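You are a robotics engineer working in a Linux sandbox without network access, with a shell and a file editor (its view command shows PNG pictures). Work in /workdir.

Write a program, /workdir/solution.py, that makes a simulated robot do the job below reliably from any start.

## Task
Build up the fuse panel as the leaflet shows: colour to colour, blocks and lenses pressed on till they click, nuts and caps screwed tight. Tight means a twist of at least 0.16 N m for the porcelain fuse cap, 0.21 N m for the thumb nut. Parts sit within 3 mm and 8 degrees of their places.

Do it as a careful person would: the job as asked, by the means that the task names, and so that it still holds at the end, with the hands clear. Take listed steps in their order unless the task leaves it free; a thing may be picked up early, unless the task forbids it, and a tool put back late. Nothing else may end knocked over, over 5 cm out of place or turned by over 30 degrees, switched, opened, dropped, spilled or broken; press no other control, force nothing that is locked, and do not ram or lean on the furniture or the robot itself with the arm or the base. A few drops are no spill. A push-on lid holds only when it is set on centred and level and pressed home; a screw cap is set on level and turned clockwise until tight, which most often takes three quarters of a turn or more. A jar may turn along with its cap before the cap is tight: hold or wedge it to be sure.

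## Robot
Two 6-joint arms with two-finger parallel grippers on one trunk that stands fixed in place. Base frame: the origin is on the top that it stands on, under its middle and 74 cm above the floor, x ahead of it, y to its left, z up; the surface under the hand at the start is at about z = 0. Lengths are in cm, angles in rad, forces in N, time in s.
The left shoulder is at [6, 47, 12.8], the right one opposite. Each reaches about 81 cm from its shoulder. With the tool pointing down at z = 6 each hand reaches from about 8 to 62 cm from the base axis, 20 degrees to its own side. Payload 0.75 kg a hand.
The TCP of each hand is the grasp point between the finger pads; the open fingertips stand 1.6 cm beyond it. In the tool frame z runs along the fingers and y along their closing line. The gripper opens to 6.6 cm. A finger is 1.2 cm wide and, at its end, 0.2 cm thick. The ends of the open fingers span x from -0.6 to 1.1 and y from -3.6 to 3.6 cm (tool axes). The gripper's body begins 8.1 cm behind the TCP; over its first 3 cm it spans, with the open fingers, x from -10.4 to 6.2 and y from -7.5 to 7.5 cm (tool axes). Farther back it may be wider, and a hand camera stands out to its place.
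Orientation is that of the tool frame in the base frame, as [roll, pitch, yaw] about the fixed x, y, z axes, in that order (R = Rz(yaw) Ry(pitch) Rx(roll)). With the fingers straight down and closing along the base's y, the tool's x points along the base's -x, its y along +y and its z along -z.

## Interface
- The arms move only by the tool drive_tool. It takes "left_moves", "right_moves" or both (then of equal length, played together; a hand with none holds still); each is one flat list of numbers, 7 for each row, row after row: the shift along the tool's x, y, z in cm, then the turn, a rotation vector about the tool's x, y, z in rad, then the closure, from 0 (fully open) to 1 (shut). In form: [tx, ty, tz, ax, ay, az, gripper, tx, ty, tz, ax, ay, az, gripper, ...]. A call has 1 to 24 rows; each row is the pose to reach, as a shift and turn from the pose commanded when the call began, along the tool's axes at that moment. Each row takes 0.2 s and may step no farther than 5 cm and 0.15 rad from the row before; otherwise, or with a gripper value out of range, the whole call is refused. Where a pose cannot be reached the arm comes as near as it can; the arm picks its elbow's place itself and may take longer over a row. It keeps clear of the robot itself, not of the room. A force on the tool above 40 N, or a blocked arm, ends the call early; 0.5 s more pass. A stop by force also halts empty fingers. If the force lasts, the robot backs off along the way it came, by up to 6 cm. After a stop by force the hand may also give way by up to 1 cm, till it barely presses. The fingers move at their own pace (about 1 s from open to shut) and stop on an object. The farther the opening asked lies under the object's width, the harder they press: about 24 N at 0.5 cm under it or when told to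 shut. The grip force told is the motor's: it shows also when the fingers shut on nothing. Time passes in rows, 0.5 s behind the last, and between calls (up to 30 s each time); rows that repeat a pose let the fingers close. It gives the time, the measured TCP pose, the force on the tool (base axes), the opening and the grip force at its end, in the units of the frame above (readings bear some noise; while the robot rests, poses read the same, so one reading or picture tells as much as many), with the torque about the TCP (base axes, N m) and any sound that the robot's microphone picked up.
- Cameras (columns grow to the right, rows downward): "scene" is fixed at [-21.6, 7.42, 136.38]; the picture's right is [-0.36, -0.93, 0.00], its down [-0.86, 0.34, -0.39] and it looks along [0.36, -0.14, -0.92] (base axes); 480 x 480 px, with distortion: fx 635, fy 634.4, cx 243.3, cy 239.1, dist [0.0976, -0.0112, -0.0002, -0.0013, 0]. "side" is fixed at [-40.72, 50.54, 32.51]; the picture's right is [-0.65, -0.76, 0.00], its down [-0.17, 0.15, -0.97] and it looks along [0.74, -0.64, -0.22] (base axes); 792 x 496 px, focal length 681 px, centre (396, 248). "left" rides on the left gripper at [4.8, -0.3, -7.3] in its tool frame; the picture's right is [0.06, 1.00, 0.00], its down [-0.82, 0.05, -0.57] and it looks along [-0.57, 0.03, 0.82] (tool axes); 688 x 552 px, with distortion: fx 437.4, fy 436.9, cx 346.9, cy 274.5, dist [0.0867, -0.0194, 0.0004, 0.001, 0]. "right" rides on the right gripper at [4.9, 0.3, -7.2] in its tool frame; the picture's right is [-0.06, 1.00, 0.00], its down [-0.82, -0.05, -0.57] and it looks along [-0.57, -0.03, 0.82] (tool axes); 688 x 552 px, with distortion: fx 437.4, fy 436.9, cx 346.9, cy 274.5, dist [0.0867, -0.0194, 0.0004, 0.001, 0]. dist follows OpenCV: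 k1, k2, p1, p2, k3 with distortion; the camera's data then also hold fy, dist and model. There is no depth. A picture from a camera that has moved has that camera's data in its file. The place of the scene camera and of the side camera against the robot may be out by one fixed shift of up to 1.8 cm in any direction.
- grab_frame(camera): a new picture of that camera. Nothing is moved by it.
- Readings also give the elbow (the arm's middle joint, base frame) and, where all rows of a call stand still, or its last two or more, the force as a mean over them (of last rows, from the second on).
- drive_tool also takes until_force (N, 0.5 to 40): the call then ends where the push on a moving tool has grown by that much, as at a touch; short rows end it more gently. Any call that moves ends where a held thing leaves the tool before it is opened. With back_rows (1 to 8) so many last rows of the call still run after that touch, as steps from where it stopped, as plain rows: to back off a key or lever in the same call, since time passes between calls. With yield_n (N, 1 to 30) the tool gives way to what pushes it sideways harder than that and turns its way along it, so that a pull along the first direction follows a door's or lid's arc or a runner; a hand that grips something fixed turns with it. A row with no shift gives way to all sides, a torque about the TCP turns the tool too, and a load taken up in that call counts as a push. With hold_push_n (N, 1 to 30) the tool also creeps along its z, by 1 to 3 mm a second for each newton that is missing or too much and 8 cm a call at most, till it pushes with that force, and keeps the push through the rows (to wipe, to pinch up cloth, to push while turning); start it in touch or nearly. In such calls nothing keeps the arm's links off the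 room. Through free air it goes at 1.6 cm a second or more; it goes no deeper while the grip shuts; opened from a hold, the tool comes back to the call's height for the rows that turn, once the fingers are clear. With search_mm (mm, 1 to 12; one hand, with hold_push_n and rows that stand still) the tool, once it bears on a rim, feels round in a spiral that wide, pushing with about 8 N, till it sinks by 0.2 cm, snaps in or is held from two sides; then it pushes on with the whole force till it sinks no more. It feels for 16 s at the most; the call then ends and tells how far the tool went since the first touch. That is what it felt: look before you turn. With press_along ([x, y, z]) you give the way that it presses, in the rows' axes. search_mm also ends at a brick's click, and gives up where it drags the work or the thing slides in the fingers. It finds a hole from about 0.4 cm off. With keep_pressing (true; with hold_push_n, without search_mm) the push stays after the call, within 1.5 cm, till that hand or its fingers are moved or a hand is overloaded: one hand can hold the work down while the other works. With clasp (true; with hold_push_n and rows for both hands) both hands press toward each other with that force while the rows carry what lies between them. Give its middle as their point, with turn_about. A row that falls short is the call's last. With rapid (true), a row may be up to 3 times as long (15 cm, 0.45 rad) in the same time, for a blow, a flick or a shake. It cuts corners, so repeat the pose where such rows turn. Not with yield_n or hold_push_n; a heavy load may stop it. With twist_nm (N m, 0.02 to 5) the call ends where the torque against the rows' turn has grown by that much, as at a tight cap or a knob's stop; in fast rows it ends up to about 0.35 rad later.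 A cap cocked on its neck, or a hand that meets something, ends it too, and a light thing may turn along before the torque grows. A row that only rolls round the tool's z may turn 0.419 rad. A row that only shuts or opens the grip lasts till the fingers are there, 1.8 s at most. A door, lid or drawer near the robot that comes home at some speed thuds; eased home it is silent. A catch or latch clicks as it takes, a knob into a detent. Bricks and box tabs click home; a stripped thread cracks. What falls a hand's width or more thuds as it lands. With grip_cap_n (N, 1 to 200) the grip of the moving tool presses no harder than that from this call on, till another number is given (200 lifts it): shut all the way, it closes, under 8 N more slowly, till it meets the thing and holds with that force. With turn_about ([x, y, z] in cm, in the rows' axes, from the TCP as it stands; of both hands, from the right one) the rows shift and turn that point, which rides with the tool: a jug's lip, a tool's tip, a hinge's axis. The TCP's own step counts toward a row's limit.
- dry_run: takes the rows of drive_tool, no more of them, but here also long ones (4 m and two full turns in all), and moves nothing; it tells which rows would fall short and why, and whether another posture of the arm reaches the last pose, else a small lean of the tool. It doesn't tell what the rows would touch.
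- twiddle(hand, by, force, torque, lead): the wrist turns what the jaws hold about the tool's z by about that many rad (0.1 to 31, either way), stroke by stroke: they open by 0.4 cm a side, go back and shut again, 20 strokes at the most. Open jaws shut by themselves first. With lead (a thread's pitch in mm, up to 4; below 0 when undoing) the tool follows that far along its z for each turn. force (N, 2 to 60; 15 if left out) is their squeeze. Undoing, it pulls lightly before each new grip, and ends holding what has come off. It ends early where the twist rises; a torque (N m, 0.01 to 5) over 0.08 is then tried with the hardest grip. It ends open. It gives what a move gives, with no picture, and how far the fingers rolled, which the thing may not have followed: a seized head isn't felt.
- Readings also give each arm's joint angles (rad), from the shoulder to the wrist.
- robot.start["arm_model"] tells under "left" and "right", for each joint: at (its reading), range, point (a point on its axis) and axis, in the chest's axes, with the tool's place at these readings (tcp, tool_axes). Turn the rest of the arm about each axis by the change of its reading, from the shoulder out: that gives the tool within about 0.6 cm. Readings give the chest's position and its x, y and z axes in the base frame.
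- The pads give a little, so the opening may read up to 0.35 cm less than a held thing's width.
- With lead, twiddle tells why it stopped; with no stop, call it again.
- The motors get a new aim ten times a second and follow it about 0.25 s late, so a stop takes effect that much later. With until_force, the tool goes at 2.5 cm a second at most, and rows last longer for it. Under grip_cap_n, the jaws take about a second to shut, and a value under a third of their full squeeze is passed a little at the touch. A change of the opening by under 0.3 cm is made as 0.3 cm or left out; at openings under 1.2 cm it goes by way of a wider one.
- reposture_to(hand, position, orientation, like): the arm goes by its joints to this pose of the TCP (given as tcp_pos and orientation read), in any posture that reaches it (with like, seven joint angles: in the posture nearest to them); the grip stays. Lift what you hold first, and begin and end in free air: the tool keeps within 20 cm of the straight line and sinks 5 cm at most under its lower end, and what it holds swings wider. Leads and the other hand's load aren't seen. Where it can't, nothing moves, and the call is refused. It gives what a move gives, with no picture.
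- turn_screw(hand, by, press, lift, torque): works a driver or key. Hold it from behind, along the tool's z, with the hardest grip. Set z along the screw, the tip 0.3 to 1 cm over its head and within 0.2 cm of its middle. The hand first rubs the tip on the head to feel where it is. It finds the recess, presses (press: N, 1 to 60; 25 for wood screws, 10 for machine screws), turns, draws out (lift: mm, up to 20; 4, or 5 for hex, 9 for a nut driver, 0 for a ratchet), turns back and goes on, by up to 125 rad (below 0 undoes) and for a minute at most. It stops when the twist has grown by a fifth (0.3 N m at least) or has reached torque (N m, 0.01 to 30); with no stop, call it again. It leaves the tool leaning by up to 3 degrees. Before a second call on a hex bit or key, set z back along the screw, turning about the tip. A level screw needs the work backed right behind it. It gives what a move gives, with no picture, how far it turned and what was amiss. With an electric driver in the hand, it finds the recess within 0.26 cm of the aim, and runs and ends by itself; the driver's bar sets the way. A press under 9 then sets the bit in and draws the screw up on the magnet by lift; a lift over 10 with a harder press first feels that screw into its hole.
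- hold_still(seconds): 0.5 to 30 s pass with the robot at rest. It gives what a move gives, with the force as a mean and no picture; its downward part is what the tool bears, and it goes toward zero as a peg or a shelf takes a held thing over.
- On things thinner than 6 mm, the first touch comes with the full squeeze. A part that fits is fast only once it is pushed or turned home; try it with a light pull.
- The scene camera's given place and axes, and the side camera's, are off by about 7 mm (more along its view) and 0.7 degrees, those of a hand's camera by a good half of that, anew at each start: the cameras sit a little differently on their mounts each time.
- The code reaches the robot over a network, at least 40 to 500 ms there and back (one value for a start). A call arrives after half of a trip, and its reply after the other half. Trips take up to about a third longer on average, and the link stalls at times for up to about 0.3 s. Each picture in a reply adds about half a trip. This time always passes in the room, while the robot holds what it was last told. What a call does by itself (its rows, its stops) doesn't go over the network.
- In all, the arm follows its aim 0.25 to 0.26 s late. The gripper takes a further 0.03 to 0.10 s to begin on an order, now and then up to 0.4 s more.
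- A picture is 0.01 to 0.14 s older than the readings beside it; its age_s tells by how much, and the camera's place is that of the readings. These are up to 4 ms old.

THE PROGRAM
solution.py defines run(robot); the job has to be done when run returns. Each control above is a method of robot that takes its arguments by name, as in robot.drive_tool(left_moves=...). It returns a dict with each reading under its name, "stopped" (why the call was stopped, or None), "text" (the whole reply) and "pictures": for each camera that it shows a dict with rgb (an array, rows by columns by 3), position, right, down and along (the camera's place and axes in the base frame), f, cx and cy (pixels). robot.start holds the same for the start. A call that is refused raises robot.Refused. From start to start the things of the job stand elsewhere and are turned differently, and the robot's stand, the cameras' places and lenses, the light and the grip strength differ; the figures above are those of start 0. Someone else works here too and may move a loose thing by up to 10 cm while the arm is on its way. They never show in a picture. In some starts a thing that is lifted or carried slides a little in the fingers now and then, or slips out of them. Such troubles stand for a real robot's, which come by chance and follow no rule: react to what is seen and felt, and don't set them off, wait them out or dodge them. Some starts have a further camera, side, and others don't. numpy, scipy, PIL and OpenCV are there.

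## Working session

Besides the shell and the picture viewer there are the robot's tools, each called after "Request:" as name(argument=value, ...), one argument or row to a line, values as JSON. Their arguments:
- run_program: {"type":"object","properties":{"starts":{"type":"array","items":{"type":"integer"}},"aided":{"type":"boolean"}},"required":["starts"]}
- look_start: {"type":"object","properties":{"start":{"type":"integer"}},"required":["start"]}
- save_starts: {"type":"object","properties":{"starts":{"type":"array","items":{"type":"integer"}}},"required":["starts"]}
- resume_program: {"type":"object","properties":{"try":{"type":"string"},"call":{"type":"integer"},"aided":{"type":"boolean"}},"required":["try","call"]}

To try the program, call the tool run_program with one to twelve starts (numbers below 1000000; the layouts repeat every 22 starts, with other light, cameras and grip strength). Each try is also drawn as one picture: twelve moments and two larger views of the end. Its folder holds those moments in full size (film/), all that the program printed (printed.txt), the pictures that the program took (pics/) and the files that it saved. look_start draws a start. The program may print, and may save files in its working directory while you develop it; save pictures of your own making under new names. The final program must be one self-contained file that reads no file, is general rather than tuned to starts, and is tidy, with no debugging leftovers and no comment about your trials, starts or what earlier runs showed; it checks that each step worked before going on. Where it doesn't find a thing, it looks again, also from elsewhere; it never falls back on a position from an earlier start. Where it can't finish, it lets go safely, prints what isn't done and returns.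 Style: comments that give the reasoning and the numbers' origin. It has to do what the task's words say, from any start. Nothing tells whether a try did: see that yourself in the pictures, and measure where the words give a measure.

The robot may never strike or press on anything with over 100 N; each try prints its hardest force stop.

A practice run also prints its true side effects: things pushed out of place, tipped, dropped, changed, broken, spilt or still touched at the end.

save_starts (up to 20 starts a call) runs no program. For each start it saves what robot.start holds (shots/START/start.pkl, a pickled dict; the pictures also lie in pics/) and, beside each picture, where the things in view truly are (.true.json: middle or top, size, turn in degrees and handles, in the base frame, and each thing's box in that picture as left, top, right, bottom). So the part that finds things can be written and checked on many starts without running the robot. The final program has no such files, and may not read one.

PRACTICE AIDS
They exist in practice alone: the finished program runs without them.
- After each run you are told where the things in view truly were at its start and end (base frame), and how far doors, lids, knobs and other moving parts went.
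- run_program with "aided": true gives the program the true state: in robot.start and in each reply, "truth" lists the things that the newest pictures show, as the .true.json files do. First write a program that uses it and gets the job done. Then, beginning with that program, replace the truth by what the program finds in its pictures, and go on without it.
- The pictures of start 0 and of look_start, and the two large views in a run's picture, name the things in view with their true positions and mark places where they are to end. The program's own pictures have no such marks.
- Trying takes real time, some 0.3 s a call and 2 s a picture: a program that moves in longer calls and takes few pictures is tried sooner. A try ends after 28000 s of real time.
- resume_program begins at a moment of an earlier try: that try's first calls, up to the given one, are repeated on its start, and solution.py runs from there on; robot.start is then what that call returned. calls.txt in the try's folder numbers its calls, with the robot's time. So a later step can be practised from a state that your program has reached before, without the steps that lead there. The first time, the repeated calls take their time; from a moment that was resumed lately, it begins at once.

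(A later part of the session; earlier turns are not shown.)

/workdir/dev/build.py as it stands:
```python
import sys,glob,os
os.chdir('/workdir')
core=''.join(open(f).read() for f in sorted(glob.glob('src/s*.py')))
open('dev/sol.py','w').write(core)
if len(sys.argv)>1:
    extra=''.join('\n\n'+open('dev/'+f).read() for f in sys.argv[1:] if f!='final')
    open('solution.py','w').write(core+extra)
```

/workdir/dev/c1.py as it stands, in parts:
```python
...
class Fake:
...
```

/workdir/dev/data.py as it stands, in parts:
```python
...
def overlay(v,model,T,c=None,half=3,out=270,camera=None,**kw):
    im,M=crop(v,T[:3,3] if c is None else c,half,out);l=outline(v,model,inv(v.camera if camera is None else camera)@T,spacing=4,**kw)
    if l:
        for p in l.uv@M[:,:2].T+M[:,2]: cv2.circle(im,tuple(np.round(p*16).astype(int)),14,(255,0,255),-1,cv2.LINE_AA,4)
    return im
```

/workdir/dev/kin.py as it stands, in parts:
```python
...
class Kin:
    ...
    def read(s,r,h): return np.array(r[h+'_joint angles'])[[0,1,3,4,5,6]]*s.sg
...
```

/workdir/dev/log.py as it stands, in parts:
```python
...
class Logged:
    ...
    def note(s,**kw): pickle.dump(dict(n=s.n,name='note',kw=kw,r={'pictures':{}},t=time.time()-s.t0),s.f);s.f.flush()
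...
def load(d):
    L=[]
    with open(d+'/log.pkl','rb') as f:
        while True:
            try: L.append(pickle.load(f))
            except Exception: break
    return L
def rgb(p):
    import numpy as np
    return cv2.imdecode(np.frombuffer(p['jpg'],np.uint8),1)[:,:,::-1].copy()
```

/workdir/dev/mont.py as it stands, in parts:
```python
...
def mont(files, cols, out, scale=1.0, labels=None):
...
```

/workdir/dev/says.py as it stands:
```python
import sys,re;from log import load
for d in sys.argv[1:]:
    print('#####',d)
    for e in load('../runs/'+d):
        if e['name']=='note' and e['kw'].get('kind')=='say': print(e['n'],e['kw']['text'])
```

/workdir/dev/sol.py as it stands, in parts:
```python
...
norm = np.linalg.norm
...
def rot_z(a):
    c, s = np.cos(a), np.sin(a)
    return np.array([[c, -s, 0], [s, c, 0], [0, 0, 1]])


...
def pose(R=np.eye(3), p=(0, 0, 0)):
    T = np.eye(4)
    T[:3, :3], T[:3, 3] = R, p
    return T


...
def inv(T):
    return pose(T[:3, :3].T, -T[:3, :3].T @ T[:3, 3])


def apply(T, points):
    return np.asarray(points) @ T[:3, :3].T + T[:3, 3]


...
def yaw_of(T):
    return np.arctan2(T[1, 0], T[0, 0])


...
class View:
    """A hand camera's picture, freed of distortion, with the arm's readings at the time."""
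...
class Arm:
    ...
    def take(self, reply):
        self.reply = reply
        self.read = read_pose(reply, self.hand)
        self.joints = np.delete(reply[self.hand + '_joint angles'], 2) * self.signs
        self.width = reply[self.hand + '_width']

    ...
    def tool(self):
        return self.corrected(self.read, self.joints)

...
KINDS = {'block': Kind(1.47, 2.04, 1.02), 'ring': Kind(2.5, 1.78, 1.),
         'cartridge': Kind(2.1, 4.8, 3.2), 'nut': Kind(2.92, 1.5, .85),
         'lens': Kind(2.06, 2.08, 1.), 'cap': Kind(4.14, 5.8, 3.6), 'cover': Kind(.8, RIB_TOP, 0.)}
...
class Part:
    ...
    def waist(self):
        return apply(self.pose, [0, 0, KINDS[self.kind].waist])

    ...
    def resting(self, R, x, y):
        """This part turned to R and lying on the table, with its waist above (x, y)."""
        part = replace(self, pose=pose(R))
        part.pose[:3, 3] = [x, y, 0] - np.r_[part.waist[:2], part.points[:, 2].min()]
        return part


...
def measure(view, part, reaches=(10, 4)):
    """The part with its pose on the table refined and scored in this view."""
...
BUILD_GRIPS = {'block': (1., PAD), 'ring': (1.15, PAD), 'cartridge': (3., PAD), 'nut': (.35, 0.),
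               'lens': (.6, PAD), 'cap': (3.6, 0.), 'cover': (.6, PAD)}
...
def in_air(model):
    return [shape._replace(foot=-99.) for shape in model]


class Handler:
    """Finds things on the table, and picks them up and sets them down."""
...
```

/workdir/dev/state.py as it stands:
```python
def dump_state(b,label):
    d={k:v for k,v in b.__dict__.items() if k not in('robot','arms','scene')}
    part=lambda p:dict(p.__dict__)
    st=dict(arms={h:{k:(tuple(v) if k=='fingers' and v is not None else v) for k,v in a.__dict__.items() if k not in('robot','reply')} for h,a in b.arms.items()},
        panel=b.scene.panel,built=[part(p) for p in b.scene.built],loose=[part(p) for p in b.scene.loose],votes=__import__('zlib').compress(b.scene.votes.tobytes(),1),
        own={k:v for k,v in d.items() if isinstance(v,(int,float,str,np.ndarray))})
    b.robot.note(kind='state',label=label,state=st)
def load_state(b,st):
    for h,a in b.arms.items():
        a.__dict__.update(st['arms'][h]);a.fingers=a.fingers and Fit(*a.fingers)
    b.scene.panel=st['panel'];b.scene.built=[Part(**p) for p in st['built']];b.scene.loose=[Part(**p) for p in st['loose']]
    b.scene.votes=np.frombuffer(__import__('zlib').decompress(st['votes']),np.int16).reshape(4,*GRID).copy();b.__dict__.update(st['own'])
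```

Request:
run_program(
  starts=[0,3,6,12],
  aided=true,
)

```text
start 0: the program ran to its end; ended at 1378 s after 640 calls; force stops 5, the hardest at 49 N; side effects: fb cap2 on the floor; picture: runs/006_start0/film.png
truly, at the start (base frame, cm): fuse panel middle [28.4, -14.6, 3.0], turned -94.0 degrees; cover plate middle [44.7, -15.5, 0.9], turned -89.0 degrees; green gauge ring middle [12.7, 20.1, 0.9], turned 85.0 degrees; green fuse cartridge middle [50.2, 10.4, 2.4], turned 116.0 degrees; red gauge ring middle [32.1, 8.2, 0.9], turned 140.0 degrees; red fuse cartridge middle [25.9, 13.7, 2.4], turned 26.0 degrees; blue gauge ring middle [16.9, -9.1, 0.9], turned -59.0 degrees; blue fuse cartridge middle [33.5, 14.5, 2.4], turned -45.0 degrees; blue terminal block middle [35.5, -41.7, 0.8], turned -34.0 degrees; green terminal block middle [15.8, -26.2, 0.8], turned -56.0 degrees; thumb nut middle [41.6, -51.7, 0.8], turned 23.0 degrees; thumb nut middle [16.9, -34.9, 0.8], turned -18.0 degrees; lamp lens middle [16.2, -15.9, 1.1], turned -72.0 degrees; lamp lens middle [34.5, -34.4, 1.1], turned 15.0 degrees; lamp lens middle [56.2, -42.9, 1.1], turned -95.0 degrees; porcelain fuse cap middle [30.8, 20.7, 2.1], turned -132.0 degrees
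truly, at the end (base frame, cm): fuse panel middle [28.4, -14.6, 3.0], turned -94.0 degrees; cover plate middle [19.9, -10.6, 4.2], turned -95.0 degrees; green gauge ring middle [31.7, -8.4, 4.8], turned 150.0 degrees; green fuse cartridge middle [32.1, -6.6, 5.2], turned 158.0 degrees; red gauge ring middle [44.7, -13.0, 1.4], turned 93.0 degrees; red fuse cartridge middle [42.6, -12.7, 1.2], turned -100.0 degrees; blue gauge ring middle [25.8, -25.7, 2.8], turned -146.0 degrees; blue fuse cartridge middle [25.2, -23.9, 2.7], turned -153.0 degrees; blue terminal block middle [31.7, -3.9, 2.6], turned 87.0 degrees; green terminal block middle [15.8, -26.2, 0.8], turned -56.0 degrees; thumb nut middle [45.9, -52.9, 0.8], turned 117.0 degrees; thumb nut middle [9.4, -2.9, 0.8], turned -28.0 degrees; lamp lens middle [5.1, -23.0, 1.0], turned -1.0 degrees; lamp lens middle [3.4, -4.7, 1.0], turned -143.0 degrees; lamp lens middle [9.5, -24.5, 1.0], turned -13.0 degrees; porcelain fuse cap middle [26.4, -19.7, 4.3], turned 40.0 degrees
block green Trouble('the green block could not be picked up')
nut brass Trouble('the right arm cannot reach that far')
cap white Trouble('the right arm cannot reach that far')
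cap white Trouble('no white cap to be had')

start 3: the program ran to its end; ended at 1052 s after 564 calls; force stops 1, the hardest at 42 N; side effects: none; picture: runs/006_start3/film.png
truly, at the start (base frame, cm): fuse panel middle [16.0, -12.3, 3.0], turned -91.0 degrees; cover plate middle [36.4, -9.9, 0.9], turned 88.0 degrees; green gauge ring middle [20.5, 11.7, 0.9], turned -138.0 degrees; green fuse cartridge middle [27.3, 26.9, 2.4], turned -142.0 degrees; red gauge ring middle [40.1, 30.3, 0.9], turned 71.0 degrees; red fuse cartridge middle [36.5, 18.9, 2.4], turned 115.0 degrees; blue gauge ring middle [50.2, 15.9, 0.9], turned 104.0 degrees; blue fuse cartridge middle [12.8, 14.1, 2.4], turned -172.0 degrees; blue terminal block middle [24.5, -45.0, 0.8], turned -88.0 degrees; green terminal block middle [31.4, -34.3, 0.8], turned 30.0 degrees; thumb nut middle [37.5, -42.7, 0.8], turned -37.0 degrees; thumb nut middle [22.5, -38.1, 0.8], turned -89.0 degrees; lamp lens middle [26.1, -32.6, 1.1], turned 111.0 degrees; lamp lens middle [47.5, -32.1, 1.1], turned -162.0 degrees; lamp lens middle [47.0, -38.9, 1.1], turned 157.0 degrees; porcelain fuse cap middle [29.0, 8.6, 2.1], turned -85.0 degrees
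truly, at the end (base frame, cm): fuse panel middle [16.0, -12.3, 3.0], turned -91.0 degrees; cover plate middle [15.9, -12.4, 4.9], turned -91.0 degrees; green gauge ring middle [19.1, -5.9, 4.0], turned -109.0 degrees; green fuse cartridge middle [19.2, -5.8, 5.9], turned -157.0 degrees; red gauge ring middle [19.0, -12.4, 4.6], turned -137.0 degrees; red fuse cartridge middle [17.4, -11.9, 5.6], turned 93.0 degrees; blue gauge ring middle [18.9, -18.9, 4.0], turned 175.0 degrees; blue fuse cartridge middle [19.0, -18.7, 5.9], turned 167.0 degrees; blue terminal block middle [24.5, -45.0, 0.8], turned -88.0 degrees; green terminal block middle [31.4, -34.3, 0.8], turned 30.0 degrees; thumb nut middle [10.4, 3.0, 0.8], turned -60.0 degrees; thumb nut middle [11.5, -23.0, 5.4], turned -4.0 degrees; lamp lens middle [11.6, -18.7, 5.5], turned 139.0 degrees; lamp lens middle [11.8, -12.2, 5.5], turned -88.0 degrees; lamp lens middle [11.9, -5.7, 5.5], turned 146.0 degrees; porcelain fuse cap middle [29.0, 8.6, 2.1], turned -85.0 degrees
block blue Trouble('the blue block could not be picked up')
block green Trouble('the green block could not be picked up')
cap white Trouble('the left hand did not get where it was sent')
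cap white Trouble('no white cap to be had')
cap white Trouble('no white cap to be had')

start 6: the program ran to its end; ended at 1467 s after 659 calls; force stops 0; side effects: none; picture: runs/006_start6/film.png
truly, at the start (base frame, cm): fuse panel middle [23.4, -10.8, 3.0], turned -91.0 degrees; cover plate middle [39.5, -10.0, 0.9], turned -90.0 degrees; green gauge ring middle [27.6, 21.7, 0.9], turned 156.0 degrees; green fuse cartridge middle [31.5, 6.9, 2.4], turned 167.0 degrees; red gauge ring middle [11.7, 4.5, 0.9], turned -15.0 degrees; red fuse cartridge middle [10.1, -4.8, 2.4], turned -109.0 degrees; blue gauge ring middle [14.5, 20.6, 0.9], turned -63.0 degrees; blue fuse cartridge middle [47.1, 15.8, 2.4], turned -33.0 degrees; blue terminal block middle [39.2, -29.0, 0.8], turned 24.0 degrees; green terminal block middle [31.8, -41.8, 0.8], turned -13.0 degrees; thumb nut middle [39.6, -40.0, 0.8], turned 9.0 degrees; thumb nut middle [19.1, -29.2, 0.8], turned 145.0 degrees; lamp lens middle [39.2, -45.0, 1.1], turned -165.0 degrees; lamp lens middle [12.2, -31.3, 1.1], turned 141.0 degrees; lamp lens middle [2.6, -12.3, 1.1], turned 73.0 degrees; porcelain fuse cap middle [26.0, 14.4, 2.1], turned 112.0 degrees
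truly, at the end (base frame, cm): fuse panel middle [23.4, -10.7, 3.0], turned -91.0 degrees; cover plate middle [23.4, -10.6, 4.9], turned -91.0 degrees; green gauge ring middle [26.6, -4.3, 4.0], turned 178.0 degrees; green fuse cartridge middle [26.7, -4.2, 5.9], turned 143.0 degrees; red gauge ring middle [27.0, -7.8, 5.6], turned 71.0 degrees; red fuse cartridge middle [25.2, -7.2, 5.5], turned 73.0 degrees; blue gauge ring middle [26.2, -17.2, 4.6], turned -20.0 degrees; blue fuse cartridge middle [26.2, -19.1, 5.4], turned 173.0 degrees; blue terminal block middle [39.2, -29.0, 0.8], turned 24.0 degrees; green terminal block middle [25.8, -21.7, 2.6], turned -91.0 degrees; thumb nut middle [19.6, -20.0, 5.5], turned -81.0 degrees; thumb nut middle [19.5, 0.2, 5.9], turned -177.0 degrees; lamp lens middle [19.4, -4.1, 5.5], turned -161.0 degrees; lamp lens middle [19.2, -10.6, 5.5], turned 126.0 degrees; lamp lens middle [19.0, -17.1, 5.5], turned 168.0 degrees; porcelain fuse cap middle [26.9, -11.5, 6.3], turned -169.0 degrees
block blue Trouble('the blue block could not be picked up')
nut brass Trouble('the right arm cannot reach that far')
cap white Trouble('the right arm cannot reach that far')

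start 12: the program ran to its end; ended at 1630 s after 659 calls; force stops 0; side effects: none; picture: runs/006_start12/film.png
truly, at the start (base frame, cm): fuse panel middle [22.2, -27.2, 3.0], turned 6.0 degrees; cover plate middle [44.5, -15.0, 0.9], turned -90.0 degrees; green gauge ring middle [23.8, 12.0, 0.9], turned -111.0 degrees; green fuse cartridge middle [49.8, 15.9, 2.4], turned 137.0 degrees; red gauge ring middle [32.5, 6.6, 0.9], turned 143.0 degrees; red fuse cartridge middle [27.1, 27.0, 2.4], turned 4.0 degrees; blue gauge ring middle [35.6, 23.7, 0.9], turned -128.0 degrees; blue fuse cartridge middle [27.4, -2.7, 2.4], turned -175.0 degrees; blue terminal block middle [46.7, -41.9, 0.8], turned 148.0 degrees; green terminal block middle [35.1, -52.3, 0.8], turned -133.0 degrees; thumb nut middle [18.0, -39.2, 0.8], turned -19.0 degrees; thumb nut middle [26.8, -42.9, 0.8], turned -146.0 degrees; lamp lens middle [25.6, -14.6, 1.1], turned -88.0 degrees; lamp lens middle [49.6, -35.3, 1.1], turned -169.0 degrees; lamp lens middle [21.7, -44.6, 1.1], turned -38.0 degrees; porcelain fuse cap middle [49.8, 2.4, 2.1], turned -176.0 degrees
truly, at the end (base frame, cm): fuse panel middle [22.1, -27.2, 3.0], turned 6.0 degrees; cover plate middle [22.0, -27.1, 4.9], turned 6.0 degrees; green gauge ring middle [15.3, -24.9, 4.0], turned -140.0 degrees; green fuse cartridge middle [15.3, -24.8, 5.9], turned 98.0 degrees; red gauge ring middle [21.8, -24.3, 4.0], turned 133.0 degrees; red fuse cartridge middle [21.8, -24.2, 5.9], turned -37.0 degrees; blue gauge ring middle [28.3, -23.5, 4.0], turned -81.0 degrees; blue fuse cartridge middle [28.3, -23.5, 5.9], turned 171.0 degrees; blue terminal block middle [46.7, -41.9, 0.8], turned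 148.0 degrees; green terminal block middle [32.6, -23.5, 2.6], turned -174.0 degrees; thumb nut middle [52.8, -20.3, 1.1], turned 0.0 degrees; thumb nut middle [11.8, -32.5, 5.4], turned 124.0 degrees; lamp lens middle [16.1, -32.0, 5.5], turned -105.0 degrees; lamp lens middle [29.0, -30.7, 5.5], turned 83.0 degrees; lamp lens middle [22.5, -31.4, 5.5], turned -10.0 degrees; porcelain fuse cap middle [49.8, 2.4, 2.1], turned -176.0 degrees
block blue Trouble('the blue block could not be picked up')
nut brass Trouble('the right arm cannot reach that far')
cap white Trouble('the right arm cannot reach that far')
cap white Trouble('no white cap to be had')
```

```bash
cd /workdir/dev; sed -n '5p;40p;80p' /tmp/mon.txt; pkill -f "seq 1 400"; python3 says.py 006_start12 | cut -c1-260 | head -120
```

```text
##### 006_start12
93 survey [(12, np.float64(0.88), array([-0.04, -0.03,  0.17, -0.55,  0.89, -0.27])), (12, np.float64(0.87), array([ 0.33, -0.24,  0.06, -2.23, -0.32, -2.05]))] [ 21.87 -27.44   0.03] [('grey cover', np.float64(0.89)), ('orange lens', np.float64(0.85)), ('oran
93 == block blue 97.5
118 Traceback (most recent call last):
  File "solution.py", line 1796, in run
    say(b,'==',kind,c,b.arms['right'].reply['clock']);held=b.fetch(kind,c);insert(b,held,np.array(xy),entry,seat)
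                                                           ~~~~~~~^^^^^^^^
  File "solution.py", line 1676, in fetch
    raise Trouble(f'the {colour} {kind} could not be picked up')
<run_path>.Trouble: the blue block could not be picked up

118 == block green 232.3
151 hover green block held [ 0.31 -0.07  2.42] 0.54 -> [ 0.02 -0.    0.01  0.05  0.85  0.02] 0.56 panel [-0.02 -0.06 -0.04  0.06 -0.07  0.12] 0.79 139
152  above xyz [10.78  2.66  2.38] tilt 0.4 F [0.0, 1.4, 1.2] w 1.38 right joints allow a turn about the tool's z of: [4.014, -2.094]
157  settled xyz [10.91  2.72  2.63] tilt 0.5 F [1.7, 0.8, -2.1] w 1.38 right joints allow a turn about the tool's z of: [4.014, -2.094]
159  entered xyz [10.85  2.69  1.74] tilt 0.1 F [0.1, -0.4, 1.7] w 1.38 right joints allow a turn about the tool's z of: [4.014, -2.094]
160  push10 xyz [10.92  2.72  1.61] tilt 0.5 F [-1.2, -0.6, 9.5] w 1.38 right joints allow a turn about the tool's z of: [4.014, -2.094]
161  push20 xyz [10.93  2.74  1.48] tilt 0.6 F [-3.2, -4.4, 22.6] w 1.38 right joints allow a turn about the tool's z of: [4.014, -2.094] | heard: snap
162  push30 xyz [10.94  2.76  1.46] tilt 0.7 F [-7.3, -6.8, 31.9] w 1.38 right joints allow a turn about the tool's z of: [4.014, -2.094]
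163  open xyz [10.93  2.75  1.5 ] tilt 0.7 F [-0.8, -0.2, 0.1] w 2.4 right joints allow a turn about the tool's z of: [4.014, -2.094]
165  truth green terminal block [10.83  2.58  2.6 ] 0 [1.5, 3.6] panel [22.2, -27.2, 3.0] 6.0
165 == ring green 320.9
192 hover green ring held [-0.08 -0.08  2.24] 0.59 -> [ 0.03 -0.01 -0.03  0.13  0.23 -0.03] 0.54 panel [-0.04 -0.01  0.01  0.03 -0.   -0.03] 0.74 363
193  above xyz [-6.44  3.19  4.48] tilt 0.3 F [0.1, -3.6, -0.5] w 2.34 right joints allow a turn about the tool's z of: [2.443, -3.491]
195  settled xyz [-6.53  3.03  4.54] tilt 0.7 F [-0.3, -3.7, 0.0] w 2.34 right joints allow a turn about the tool's z of: [2.443, -3.491]
197  entered xyz [-6.46  3.1   3.66] tilt 0.3 F [0.8, 0.7, 1.6] w 2.34 right joints allow a turn about the tool's z of: [2.443, -3.491]
198  down xyz [-6.45  3.08  3.38] tilt 0.3 F [-3.2, -4.5, 21.6] w 2.34 right joints allow a turn about the tool's z of: [2.443, -3.665]
199  open xyz [-6.4  3.1  3.4] tilt 0.4 F [0.2, -1.4, 0.9] w 3.46 right joints allow a turn about the tool's z of: [2.443, -3.665]
201  truth green gauge ring [-6.53  2.9   4.  ] 0 [3.1, 4.9] panel [22.2, -27.2, 3.0] 6.0
201 == ring red 378.0
230 hover red ring held [ 0.49 -0.08  2.9 ] 0.52 -> [-0.26 -0.01  0.22  0.27 -4.85 -0.01] 0.39 panel [-0.03 -0.01 -0.01 -0.15  0.   -0.01] 0.76 207
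231  above xyz [0.04 3.08 4.45] tilt 0.2 F [-1.2, -3.8, -0.7] w 2.34 right joints allow a turn about the tool's z of: [2.967, -2.967]
233  settled xyz [-0.04  2.99  4.41] tilt 0.5 F [-1.4, -3.0, -1.5] w 2.34 right joints allow a turn about the tool's z of: [2.967, -2.967]
235  entered xyz [-0.06  2.9   3.87] tilt 0.3 F [0.1, -0.8, 7.1] w 2.34 right joints allow a turn about the tool's z of: [2.967, -2.967]
236  down xyz [0.25 3.27 3.14] tilt 0.7 F [0.2, 1.1, 11.4] w 2.34 right joints allow a turn about the tool's z of: [2.967, -2.967]
237  open xyz [0.25 3.33 3.14] tilt 0.9 F [0.7, 1.7, 0.5] w 3.42 right joints allow a turn about the tool's z of: [2.967, -2.967]
239  truth red gauge ring [0.   2.92 4.  ] 0 [3.1, 4.9] panel [22.2, -27.2, 3.0] 6.0
239 == ring blue 436.1
266 hover blue ring held [-0.08 -0.08  2.56] 0.55 -> [ 0.02 -0.01 -0.02  0.1   0.34 -0.02] 0.61 panel [-0.05 -0.01 -0.03 -0.06 -0.09 -0.03] 0.76 256
267  above xyz [6.49 3.05 4.64] tilt 0.5 F [0.6, -0.8, 2.7] w 2.3 right joints allow a turn about the tool's z of: [3.142, -2.967]
267  settled xyz [6.49 3.05 4.64] tilt 0.5 F [0.6, -0.8, 2.7] w 2.3 right joints allow a turn about the tool's z of: [3.142, -2.967]
269  entered xyz [6.5  2.91 3.91] tilt 0.4 F [0.0, -0.6, 10.9] w 2.3 right joints allow a turn about the tool's z of: [3.142, -2.967]
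270  down xyz [6.6  3.09 3.11] tilt 0.5 F [-1.4, -1.5, 14.2] w 2.3 right joints allow a turn about the tool's z of: [3.142, -2.793]
271  open xyz [6.66 3.04 3.11] tilt 0.6 F [-0.1, -0.8, 1.0] w 3.39 right joints allow a turn about the tool's z of: [3.142, -2.967]
273  truth blue gauge ring [6.54 2.93 4.  ] 0 [3.1, 4.9] panel [22.2, -27.2, 3.0] 6.0
273 == cartridge green 490.3
299 hover green cartridge held [-0.01 -0.02  4.45] 0.60 -> [ 0.01  0.01 -0.03 -0.13  0.01  0.02] 0.60 panel [-0.01  0.01  0.    0.13  0.   -0.01] 0.78 380
300  above xyz [-6.5   3.11  4.54] tilt 0.7 F [-0.2, 0.0, 1.8] w 1.95 right joints allow a turn about the tool's z of: [2.443, -3.491]
301  settled xyz [-6.5  3.   4.4] tilt 0.2 F [1.0, -1.4, 2.4] w 1.95 right joints allow a turn about the tool's z of: [2.443, -3.491]
303  entered xyz [-6.45  3.1   3.93] tilt 0.4 F [-1.5, -1.8, 14.8] w 1.95 right joints allow a turn about the tool's z of: [2.443, -3.491]
304  down xyz [-6.18  3.47  2.64] tilt 1.1 F [-3.4, -8.1, 31.2] w 1.92 right joints allow a turn about the tool's z of: [2.443, -3.491]
305  open xyz [-6.13  3.5   2.67] tilt 1.2 F [1.1, 1.8, 0.1] w 3.04 right joints allow a turn about the tool's z of: [2.443, -3.491]
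307  truth green fuse cartridge [-6.51  3.1   5.9 ] 0 [3.5, 8.3] panel [22.2, -27.2, 3.0] 6.0
307 == cartridge red 545.5
333 hover red cartridge held [ 0.14 -0.02  4.42] 0.61 -> [-0.02  0.    0.14 -0.09  0.59 -0.01] 0.56 panel [-0.04 -0.01 -0.03  0.04 -0.07 -0.02] 0.77 234
334  above xyz [0.14 3.08 4.69] tilt 0.6 F [3.1, 3.7, -1.0] w 1.95 right joints allow a turn about the tool's z of: [2.793, -3.142]
336  settled xyz [-0.04  2.98  4.52] tilt 0.2 F [1.8, 1.7, 1.4] w 1.95 right joints allow a turn about the tool's z of: [2.793, -3.142]
338  entered xyz [0.11 3.09 4.03] tilt 0.4 F [-1.8, -1.0, 13.7] w 1.95 right joints allow a turn about the tool's z of: [2.793, -3.142]
339  down xyz [0.61 3.6  2.95] tilt 2.0 F [-3.6, -4.8, 31.1] w 1.95 right joints allow a turn about the tool's z of: [2.793, -3.142]
340  open xyz [0.65 3.67 2.97] tilt 2.3 F [0.4, 1.0, -0.1] w 3.04 right hand out of reach, approached as far as the arm can: row 1 (row 1: the arm can't take that pose from this posture; short by 0.0 cm and 0.052 rad) | right joints allow a turn about the tool
342  truth red fuse cartridge [0.11 3.   5.9 ] 1 [3.5, 8.3] panel [22.2, -27.2, 3.0] 6.0
342 == cartridge blue 602.0
351 hover blue cartridge held [ 0.11 -0.09  4.55] 0.60 -> [ 0.   -0.01  0.02  0.06  0.18 -0.01] 0.56 panel [-0.02 -0.01 -0.05 -0.01 -0.06 -0.04] 0.66 261
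352  above xyz [6.57 3.04 4.37] tilt 0.2 F [-0.4, 0.0, 5.5] w 1.95 right joints allow a turn about the tool's z of: [2.967, -2.967]
357  settled xyz [6.48 3.06 4.38] tilt 0.0 F [2.2, 2.2, 4.4] w 1.95 right joints allow a turn about the tool's z of: [2.967, -2.967]
359  entered xyz [6.6  3.05 4.  ] tilt 0.3 F [-1.0, 1.5, 13.8] w 1.95 right joints allow a turn about the tool's z of: [2.967, -2.967]
360  down xyz [6.93 3.4  3.16] tilt 2.0 F [-4.2, -2.7, 30.3] w 1.95 right joints allow a turn about the tool's z of: [2.967, -2.967]
361  open xyz [6.96 3.41 3.21] tilt 2.1 F [-0.7, 0.6, -0.8] w 3.04 right hand out of reach, approached as far as the arm can: row 1 (row 1: the arm can't take that pose from this posture; short by 0.0 cm and 0.052 rad) | right joints allow a turn about the too
363  truth blue fuse cartridge [6.55 3.03 5.9 ] 0 [3.5, 8.3] panel [22.2, -27.2, 3.0] 6.0
363 == cover grey 629.6
374 hover grey cover held [ 0.23 -1.27  2.16] 0.84 -> [ 0.   -0.01  0.   -0.08 -0.01 -0.03] 0.81 panel [0. 0. 0. 0. 0. 0.] 0.00 0
375  above xyz [ 0.01 -0.07  7.29] tilt 0.2 F [-0.7, 0.7, -0.4] w 0.83 right joints allow a turn about the tool's z of: [5.411, -0.524]
378  settled xyz [0.05 0.01 7.19] tilt 0.1 F [0.2, 1.0, -0.3] w 0.83 right joints allow a turn about the tool's z of: [5.411, -0.524]
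380  entered xyz [-0.02  0.17  6.6 ] tilt 0.1 F [0.5, -1.1, 0.7] w 0.83 right joints allow a turn about the tool's z of: [5.411, -0.524]
381  down xyz [-0.05  0.1   4.02] tilt 0.5 F [-3.4, -0.2, 12.0] w 0.83 right joints allow a turn about the tool's z of: [5.411, -0.698]
382  open xyz [0.03 0.17 3.99] tilt 0.6 F [2.2, -0.3, 0.6] w 1.73 right joints allow a turn about the tool's z of: [5.411, -0.698]
384  truth cover plate [-0.02 -0.2   4.9 ] 0 [4.0, 5.7] panel [22.2, -27.2, 3.0] 6.0
384 == nut brass 659.2
395 hover brass nut held [-0.45 -0.09  2.27] 0.43 -> [-0.07 -0.    0.08  0.17 -0.94  0.03] 0.38 panel [-0.07 -0.12  0.15  0.18 -0.12 -0.17] 0.45 263
396  above xyz [-10.87  -4.19   6.46] tilt 0.2 F [-0.9, 0.8, 1.3] w 2.69 right joints allow a turn about the tool's z of: [2.793, -3.316]
398  settled xyz [-10.8   -4.19   6.34] tilt 0.2 F [-0.1, 1.8, 0.7] w 2.69 right joints allow a turn about the tool's z of: [2.793, -3.316]
400  entered xyz [-10.77  -4.16   5.66] tilt 0.1 F [-1.6, -1.5, 13.3] w 2.69 right joints allow a turn about the tool's z of: [2.793, -3.316]
401  down xyz [-10.65  -4.07   4.71] tilt 0.4 F [-0.3, 0.5, 6.7] w 2.69 right joints allow a turn about the tool's z of: [2.793, -3.316]
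402  push4 xyz [-10.65  -4.07   4.71] tilt 0.4 F [-0.9, -0.8, 9.2] w 2.69 right joints allow a turn about the tool's z of: [2.793, -3.316]
404  twiddle xyz [-11.06  -4.66   4.54] tilt 11.3 F [2.1, 2.8, 0.1] w 6.59 fingers rolled: 8.727 | strokes: 4
406  twiddle xyz [-10.92  -4.44   4.31] tilt 9.9 F [1.4, 2.0, -0.7] w 4.22 fingers rolled: 9.006 | strokes: 4
408  twiddle xyz [-11.19  -4.83   4.21] tilt 8.6 F [-5.6, -10.8, 16.0] w 6.34 fingers rolled: 9.006 | strokes: 6
410  open xyz [-10.92  -4.39   4.03] tilt 7.7 F [-0.4, -1.0, 1.1] w 3.87 right joints allow a turn about the tool's z of: [1.222, -4.712]
412  truth thumb nut [-10.8   -4.19   5.4 ] 0 [4.7, 6.2] panel [22.1, -27.1, 3.0] 6.0
412 == nut brass 870.7
439 hover brass nut held [-0.61 -0.09  2.09] 0.43 -> [-0.05 -0.01  0.05  0.18 -1.64 -0.05] 0.31 panel [-0.08  0.13  0.13  0.08 -0.01 -0.46] 0.48 241
440  above xyz [10.72 -4.21  6.44] tilt 0.1 F [0.3, 0.2, 0.7] w 2.72 right joints allow a turn about the tool's z of: [4.712, -1.222]
445  settled xyz [10.93 -4.11  6.18] tilt 0.3 F [2.3, 2.3, -2.5] w 2.72 right joints allow a turn about the tool's z of: [4.712, -1.222]
447  entered xyz [10.9  -4.07  5.62] tilt 0.4 F [0.3, -0.6, 3.0] w 2.72 right joints allow a turn about the tool's z of: [4.712, -1.396]
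448  down xyz [11.07 -4.16  5.4 ] tilt 0.6 F [-0.5, -1.7, 11.1] w 2.69 right joints allow a turn about the tool's z of: [4.712, -1.396]
449  push4 xyz [10.89 -4.23  5.3 ] tilt 0.3 F [-0.7, -2.7, 9.2] w 2.69 right joints allow a turn about the tool's z of: [4.712, -1.396]
451  twiddle xyz [10.68 -4.44  5.85] tilt 9.1 F [0.5, 0.6, 1.1] w 6.59 fingers rolled: 4.416 | strokes: 5
453  twiddle xyz [10.52 -4.45  5.9 ] tilt 9.1 F [-0.9, -0.8, 0.0] w 0.0 fingers rolled: 0.0 | strokes: 0 | stopped: the grip shut on nothing
455  open xyz [10.52 -4.45  5.9 ] tilt 9.1 F [-0.6, -1.1, 1.0] w 3.81 right joints allow a turn about the tool's z of: [0.0, -6.109]
455 say(b,'==',kind,c,b.arms['right'].reply['clock']);held=b.fetch(kind,c);insert(b,held,np.array(xy),entry,seat)
                                                                           ~~~~~~^^^^^^^^^^^^^^^^^^^^^^^^^^^^^^^^
  File "solution.py", line 1779, in insert
    a.slide(shift(z=4.5)@a.tool,.4)
    ~~~~~~~^^^^^^^^^^^^^^^^^^^^^^^^
  File "solution.py", line 763, in slide
    raise Trouble(f'the {self.hand} arm cannot reach that far')
<run_path>.Trouble: the right arm cannot reach that far

455 == lens orange 998.2
465 hover orange lens held [ 0.37 -0.09  2.04] 0.68 -> [ 0.02 -0.01 -0.05  0.23 -0.43 -0.03] 0.66 panel [-0.13  0.15  0.07  0.57 -0.31 -0.12] 0.30 340
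466  above xyz [-6.54 -4.12  5.87] tilt 0.3 F [-0.3, 0.3, 1.6] w 1.98 right joints allow a turn about the tool's z of: [2.967, -3.142]
471  settled xyz [-6.63 -4.08  6.15] tilt 0.4 F [-1.6, 0.1, -1.6] w 1.98 right joints allow a turn about the tool's z of: [2.967, -3.142]
473  entered xyz [-6.65 -4.12  5.2 ] tilt 0.7 F [-1.2, 4.4, 3.1] w 1.98 right joints allow a turn about the tool's z of: [2.967, -3.142]
474  down xyz [-6.64 -3.98  4.48] tilt 0.3 F [-6.7, -4.9, 25.9] w 1.98 right joints allow a turn about the tool's z of: [2.793, -3.142] | heard: snap
475  push10 xyz [-6.65 -3.98  4.48] tilt 0.3 F [0.0, 3.8, 5.2] w 1.95 right joints allow a turn about the tool's z of: [2.793, -3.142]
476  push20 xyz [-6.64 -3.97  4.33] tilt 0.3 F [-3.9, -1.4, 22.1] w 1.95 right joints allow a turn about the tool's z of: [2.793, -3.142]
477  push30 xyz [-6.54 -3.87  3.98] tilt 0.6 F [-7.6, -5.1, 31.2] w 1.86 right joints allow a turn about the tool's z of: [2.793, -3.142]
478  open xyz [-6.55 -3.93  4.  ] tilt 0.5 F [0.7, -1.8, 0.4] w 2.94 right joints allow a turn about the tool's z of: [2.793, -3.142]
480  truth lamp lens [-6.48 -4.25  5.5 ] 0 [4.5, 6.6] panel [22.1, -27.1, 3.0] 6.0
480 == lens orange 1040.0
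```

```bash
cd /workdir/dev; cat > rp.py <<'EOF'
from data import *
import pickle,zlib
exec(open('state.py').read())
class Lazy:
    def __init__(s,arm,e,reply,note): s.arm,s.e,s.reply,s.note,s.n=arm,e,reply,note,e['n']
    def view(s):
        s.arm.take(s.reply);c=dict(s.e['r']['pictures'][s.arm.hand]);c['rgb']=rgb(c);v=View(s.arm,c);v.n=s.n;v.note=s.note;v.truth=s.e['r'].get('truth');return v
def rerun(d,base=None):
    L=load('../runs/'+d);b=Handler(Fake(L));V=[];note={};reply=L[0]['r']
    states=[e['kw']['state'] for e in (load('../runs/'+base) if base else L) if e['name']=='note' and e['kw'].get('kind')=='state']
    if states: load_state(b,states[0])
    for e in L[1:]:
        if 'left_width' in e['r']: reply=e['r']
        if e['name']=='note' and e['kw'].get('kind')!='say': note=e['kw']
        if e['name']=='grab_frame': V.append(Lazy(b.arms[e['kw']['camera']],e,reply,note));note={}
    return L,b,V,states
def held_overlay(v,held,half=2.6,out=260,**kw):
    return overlay(v,in_air(held.model),v.tool@held.pose,apply(v.tool@held.pose,[0,0,KINDS[held.kind].height/2]),half,out,**kw)
EOF
python3 build.py; python3 -c "
from rp import *
L,b,V,S=rerun('006_start12');ims=[];lab=[]
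for i,l in enumerate(V):
    if l.note.get('kind')=='hover' and l.note['held']['kind']!='cover':
        h=Part(**l.note['held'])
        if h.kind=='cartridge' and h.colour!='green' or h.kind=='lens' and len(lab)>14: continue
        for k in (i-1,i):
            v=V[k].view();ims.append(held_overlay(v,h,3.2 if h.kind in('cartridge','block','cap') else 2.3,260));lab.append('%d p%.0f'%(v.n,np.degrees(np.arcsin(h.pose[0,2]))))
mont(ims[:18],6,'../v/m1.png',labels=lab)
"
```

```text
(no output)
```

View /workdir/v/m1.png

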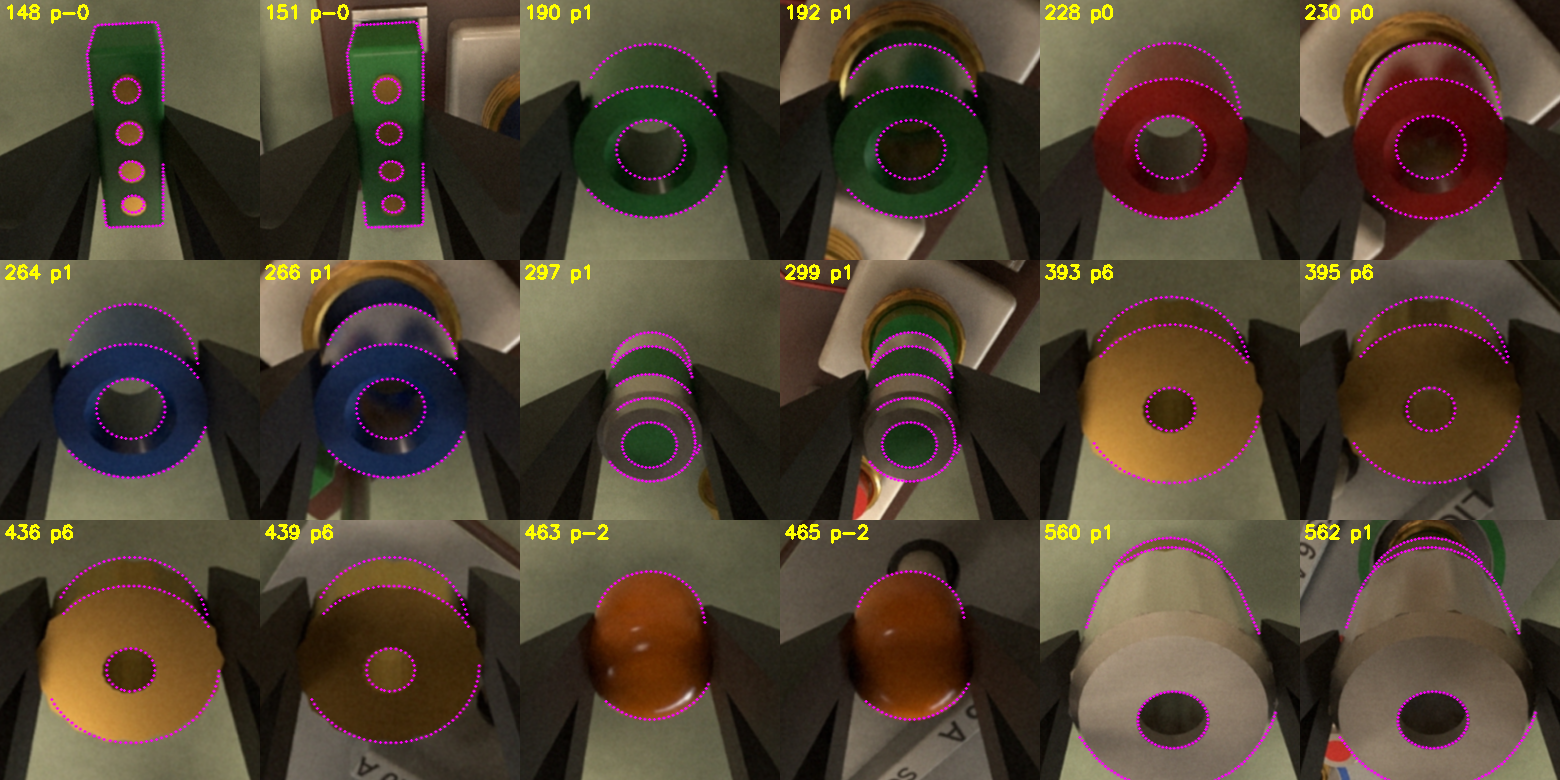

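```bash
cd /workdir/dev; cat > e1.py <<'EOF'
from rp import *
import sys
for d in sys.argv[1:]:
  L,b,V,S=rerun(d);a=b.arms['right']
  for i,l in enumerate(V):
    if l.note.get('kind')=='hover':
        h=Part(**l.note['held']);v0=V[i-2].view();t=[t for t in v0.truth if h.kind in t['name']]
        es=[e for e in L if V[i-2].n<e['n']<V[i-1].n and e['name']=='drive_tool'];tools=[]
        for e in es: a.take(e['r']);tools.append((a.tool,a.width))
        k=[j for j,(T,w) in enumerate(tools) if w<tools[0][1]-.5][0];T=tools[k][0]
        g=Part(h.kind,h.colour,T@h.pose);g=g.resting(rot_z(yaw_of(g.pose)),*g.waist[:2])
        p=measure(v0,g,(24,10,4)) if h.kind!='cover' else g
        seen=(inv(T)@p.pose)[:3,3]
        tt=min(t,key=lambda t:norm(np.array(t['centre'])-p.waist)) if t else None
        print('%-10s'%h.kind,'moves',k,'seen in tool',seen,'before close',(inv(tools[k-1][0])@p.pose)[:3,3],'fit',h.pose[:3,3],'pitch %.1f'%np.degrees(np.arcsin(h.pose[0,2])),'plan',BUILD_GRIPS[h.kind][1],round(1.6+BUILD_GRIPS[h.kind][0],2),'F',es[k]['r']['right_force'],'truth-seen',None if tt is None else (np.array(tt['centre'])-p.pose[:3,3])[:2])
EOF
python3 e1.py 006_start12 006_start6
```

```text
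block      moves 4 seen in tool [ 0.28 -0.05  2.41] before close [ 0.29 -0.02  2.41] fit [ 0.31 -0.07  2.42] pitch -0.2 plan 0.37 2.6 F [2.9, -0.7, 0.4] truth-seen [0.49 0.22]
ring       moves 4 seen in tool [ 0.13 -0.02  2.14] before close [ 0.12 -0.02  2.16] fit [-0.08 -0.08  2.24] pitch 1.0 plan 0.37 2.75 F [1.8, 6.4, 1.3] truth-seen [0.24 0.18]
ring       moves 4 seen in tool [ 0.63 -0.01  2.78] before close [0.56 0.04 2.76] fit [ 0.49 -0.08  2.9 ] pitch 0.5 plan 0.37 2.75 F [0.9, 0.7, 0.0] truth-seen [0.31 0.17]
ring       moves 4 seen in tool [ 0.15 -0.13  2.47] before close [ 0.13 -0.08  2.44] fit [-0.08 -0.08  2.56] pitch 1.4 plan 0.37 2.75 F [1.3, 3.4, 0.2] truth-seen [0.26 0.2 ]
cartridge  moves 2 seen in tool [0.21 0.06 4.31] before close [ 0.28 -0.02  4.4 ] fit [-0.01 -0.02  4.45] pitch 0.8 plan 0.37 4.6 F [-1.4, -2.1, 2.6] truth-seen [0.27 0.19]
cartridge  moves 3 seen in tool [0.35 0.12 4.36] before close [0.36 0.06 4.39] fit [ 0.14 -0.02  4.42] pitch 0.7 plan 0.37 4.6 F [1.6, 6.4, -0.4] truth-seen [0.29 0.17]
cartridge  moves 2 seen in tool [ 0.29 -0.07  4.32] before close [ 0.39 -0.01  4.45] fit [ 0.11 -0.09  4.55] pitch 0.4 plan 0.37 4.6 F [-1.1, -1.6, 3.7] truth-seen [0.31 0.2 ]
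cover      moves 4 seen in tool [ 0.23 -1.27  2.41] before close [ 0.28 -1.15  2.41] fit [ 0.23 -1.27  2.16] pitch 0.6 plan 0.37 2.2 F [-3.5, -2.0, 1.0] truth-seen [0.02 0.19]
nut        moves 3 seen in tool [-0.1  -0.13  1.93] before close [ 0.01 -0.11  1.96] fit [-0.45 -0.09  2.27] pitch 5.8 plan 0.0 1.95 F [0.6, 0.3, 5.9] truth-seen [0.54 0.21]
nut        moves 3 seen in tool [-0.2   0.1   1.73] before close [-0.11  0.03  1.78] fit [-0.61 -0.09  2.09] pitch 6.4 plan 0.0 1.95 F [1.9, 1.4, 1.4] truth-seen [0.53 0.25]
lens       moves 2 seen in tool [ 0.42 -0.02  2.07] before close [0.46 0.03 2.12] fit [ 0.37 -0.09  2.04] pitch -1.7 plan 0.37 2.2 F [-0.3, 0.7, 5.4] truth-seen [0.34 0.23]
lens       moves 4 seen in tool [0.41 0.02 2.23] before close [0.4  0.06 2.24] fit [ 0.44 -0.08  2.15] pitch -0.8 plan 0.37 2.2 F [2.7, 2.1, 3.3] truth-seen [0.52 0.14]
lens       moves 4 seen in tool [0.23 0.08 2.17] before close [0.25 0.07 2.17] fit [ 0.32 -0.09  2.21] pitch -0.5 plan 0.37 2.2 F [-5.2, -1.9, 0.4] truth-seen [0.33 0.25]
cap        moves 2 seen in tool [ 0.02 -0.05  4.95] before close [-0.01 -0.02  5.1 ] fit [-0.07 -0.1   4.96] pitch 0.8 plan 0.0 5.2 F [0.1, 2.9, 8.5] truth-seen [29.42  7.51]
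cap        moves 4 seen in tool [ 0.34 -0.05  5.18] before close [0.09 0.05 4.88] fit [ 0.18 -0.06  5.14] pitch 0.5 plan 0.0 5.2 F [-0.8, 0.7, 0.9] truth-seen [34.99  2.47]
block      moves 4 seen in tool [0.44 0.09 2.53] before close [0.38 0.17 2.55] fit [0.36 0.03 2.5 ] pitch -1.3 plan 0.37 2.6 F [1.0, 0.8, 3.0] truth-seen [0.04 0.09]
ring       moves 4 seen in tool [ 0.41 -0.01  2.97] before close [0.41 0.01 2.77] fit [0.22 0.03 2.93] pitch 0.9 plan 0.37 2.75 F [-0.5, -4.8, -0.4] truth-seen [0.21 0.1 ]
ring       moves 2 seen in tool [0.12 0.12 2.41] before close [0.35 0.04 2.75] fit [0.12 0.03 2.56] pitch 1.2 plan 0.37 2.75 F [-0.1, -6.6, 0.8] truth-seen [0.17 0.14]
ring       moves 2 seen in tool [0.33 0.03 2.64] before close [0.44 0.07 2.75] fit [0.14 0.03 2.76] pitch 1.0 plan 0.37 2.75 F [1.5, 1.6, 5.2] truth-seen [0.17 0.03]
cartridge  moves 4 seen in tool [ 0.36 -0.11  4.36] before close [ 0.3  -0.14  4.24] fit [0.18 0.03 4.45] pitch 0.9 plan 0.37 4.6 F [-0.9, 0.3, 0.3] truth-seen [0.13 0.07]
cartridge  moves 2 seen in tool [0.33 0.04 4.49] before close [ 0.33 -0.04  4.6 ] fit [0.26 0.06 4.49] pitch 1.3 plan 0.37 4.6 F [-1.2, -0.3, 3.7] truth-seen [0.19 0.04]
cartridge  moves 4 seen in tool [ 0.51 -0.03  4.44] before close [0.4  0.01 4.35] fit [0.42 0.05 4.42] pitch 0.7 plan 0.37 4.6 F [-0.5, -0.6, -0.9] truth-seen [0.21 0.01]
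cover      moves 2 seen in tool [ 0.26 -1.15  2.43] before close [ 0.3  -1.1   2.59] fit [ 0.26 -1.15  2.08] pitch 0.5 plan 0.37 2.2 F [-1.8, -0.5, 3.5] truth-seen [ 0.06 -0.09]
nut        moves 3 seen in tool [-0.04  0.05  1.85] before close [-0.02  0.04  1.88] fit [-0.34  0.03  2.14] pitch -5.1 plan 0.0 1.95 F [1.9, 0.0, 5.5] truth-seen [0.08 0.01]
nut        moves 3 seen in tool [-0.09  0.07  1.79] before close [-0.05  0.    1.83] fit [-0.44  0.03  2.1 ] pitch 4.9 plan 0.0 1.95 F [-0.3, -0.3, 2.2] truth-seen [0.03 0.1 ]
lens       moves 2 seen in tool [ 0.43 -0.01  2.2 ] before close [0.4  0.03 2.26] fit [0.45 0.04 2.1 ] pitch -1.2 plan 0.37 2.2 F [1.3, 1.1, 4.6] truth-seen [0.   0.02]
lens       moves 2 seen in tool [ 0.42 -0.11  2.19] before close [ 0.45 -0.07  2.24] fit [0.41 0.03 2.13] pitch -2.4 plan 0.37 2.2 F [-1.3, 0.4, 5.6] truth-seen [0.12 0.08]
lens       moves 2 seen in tool [0.3  0.09 1.98] before close [0.33 0.09 2.05] fit [0.32 0.03 1.98] pitch -0.5 plan 0.37 2.2 F [1.9, 1.1, 3.6] truth-seen [0.23 0.05]
cap        moves 2 seen in tool [-0.12  0.06  5.02] before close [-0.04  0.05  5.12] fit [-0.2   0.03  4.98] pitch 1.0 plan 0.0 5.2 F [-0.6, -3.1, 4.6] truth-seen [16.    9.47]
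cap        moves 4 seen in tool [ 0.27 -0.1   5.33] before close [ 0.11 -0.05  5.31] fit [0.06 0.02 5.3 ] pitch 0.0 plan 0.0 5.2 F [1.2, 2.2, 2.6] truth-seen [0.18 0.09]
cap        moves 2 seen in tool [-0.11 -0.06  4.9 ] before close [-0.01  0.03  5.26] fit [-0.18  0.03  4.86] pitch 0.8 plan 0.0 5.2 F [0.8, 3.4, 2.8] truth-seen [ 14.52 -20.34]
```

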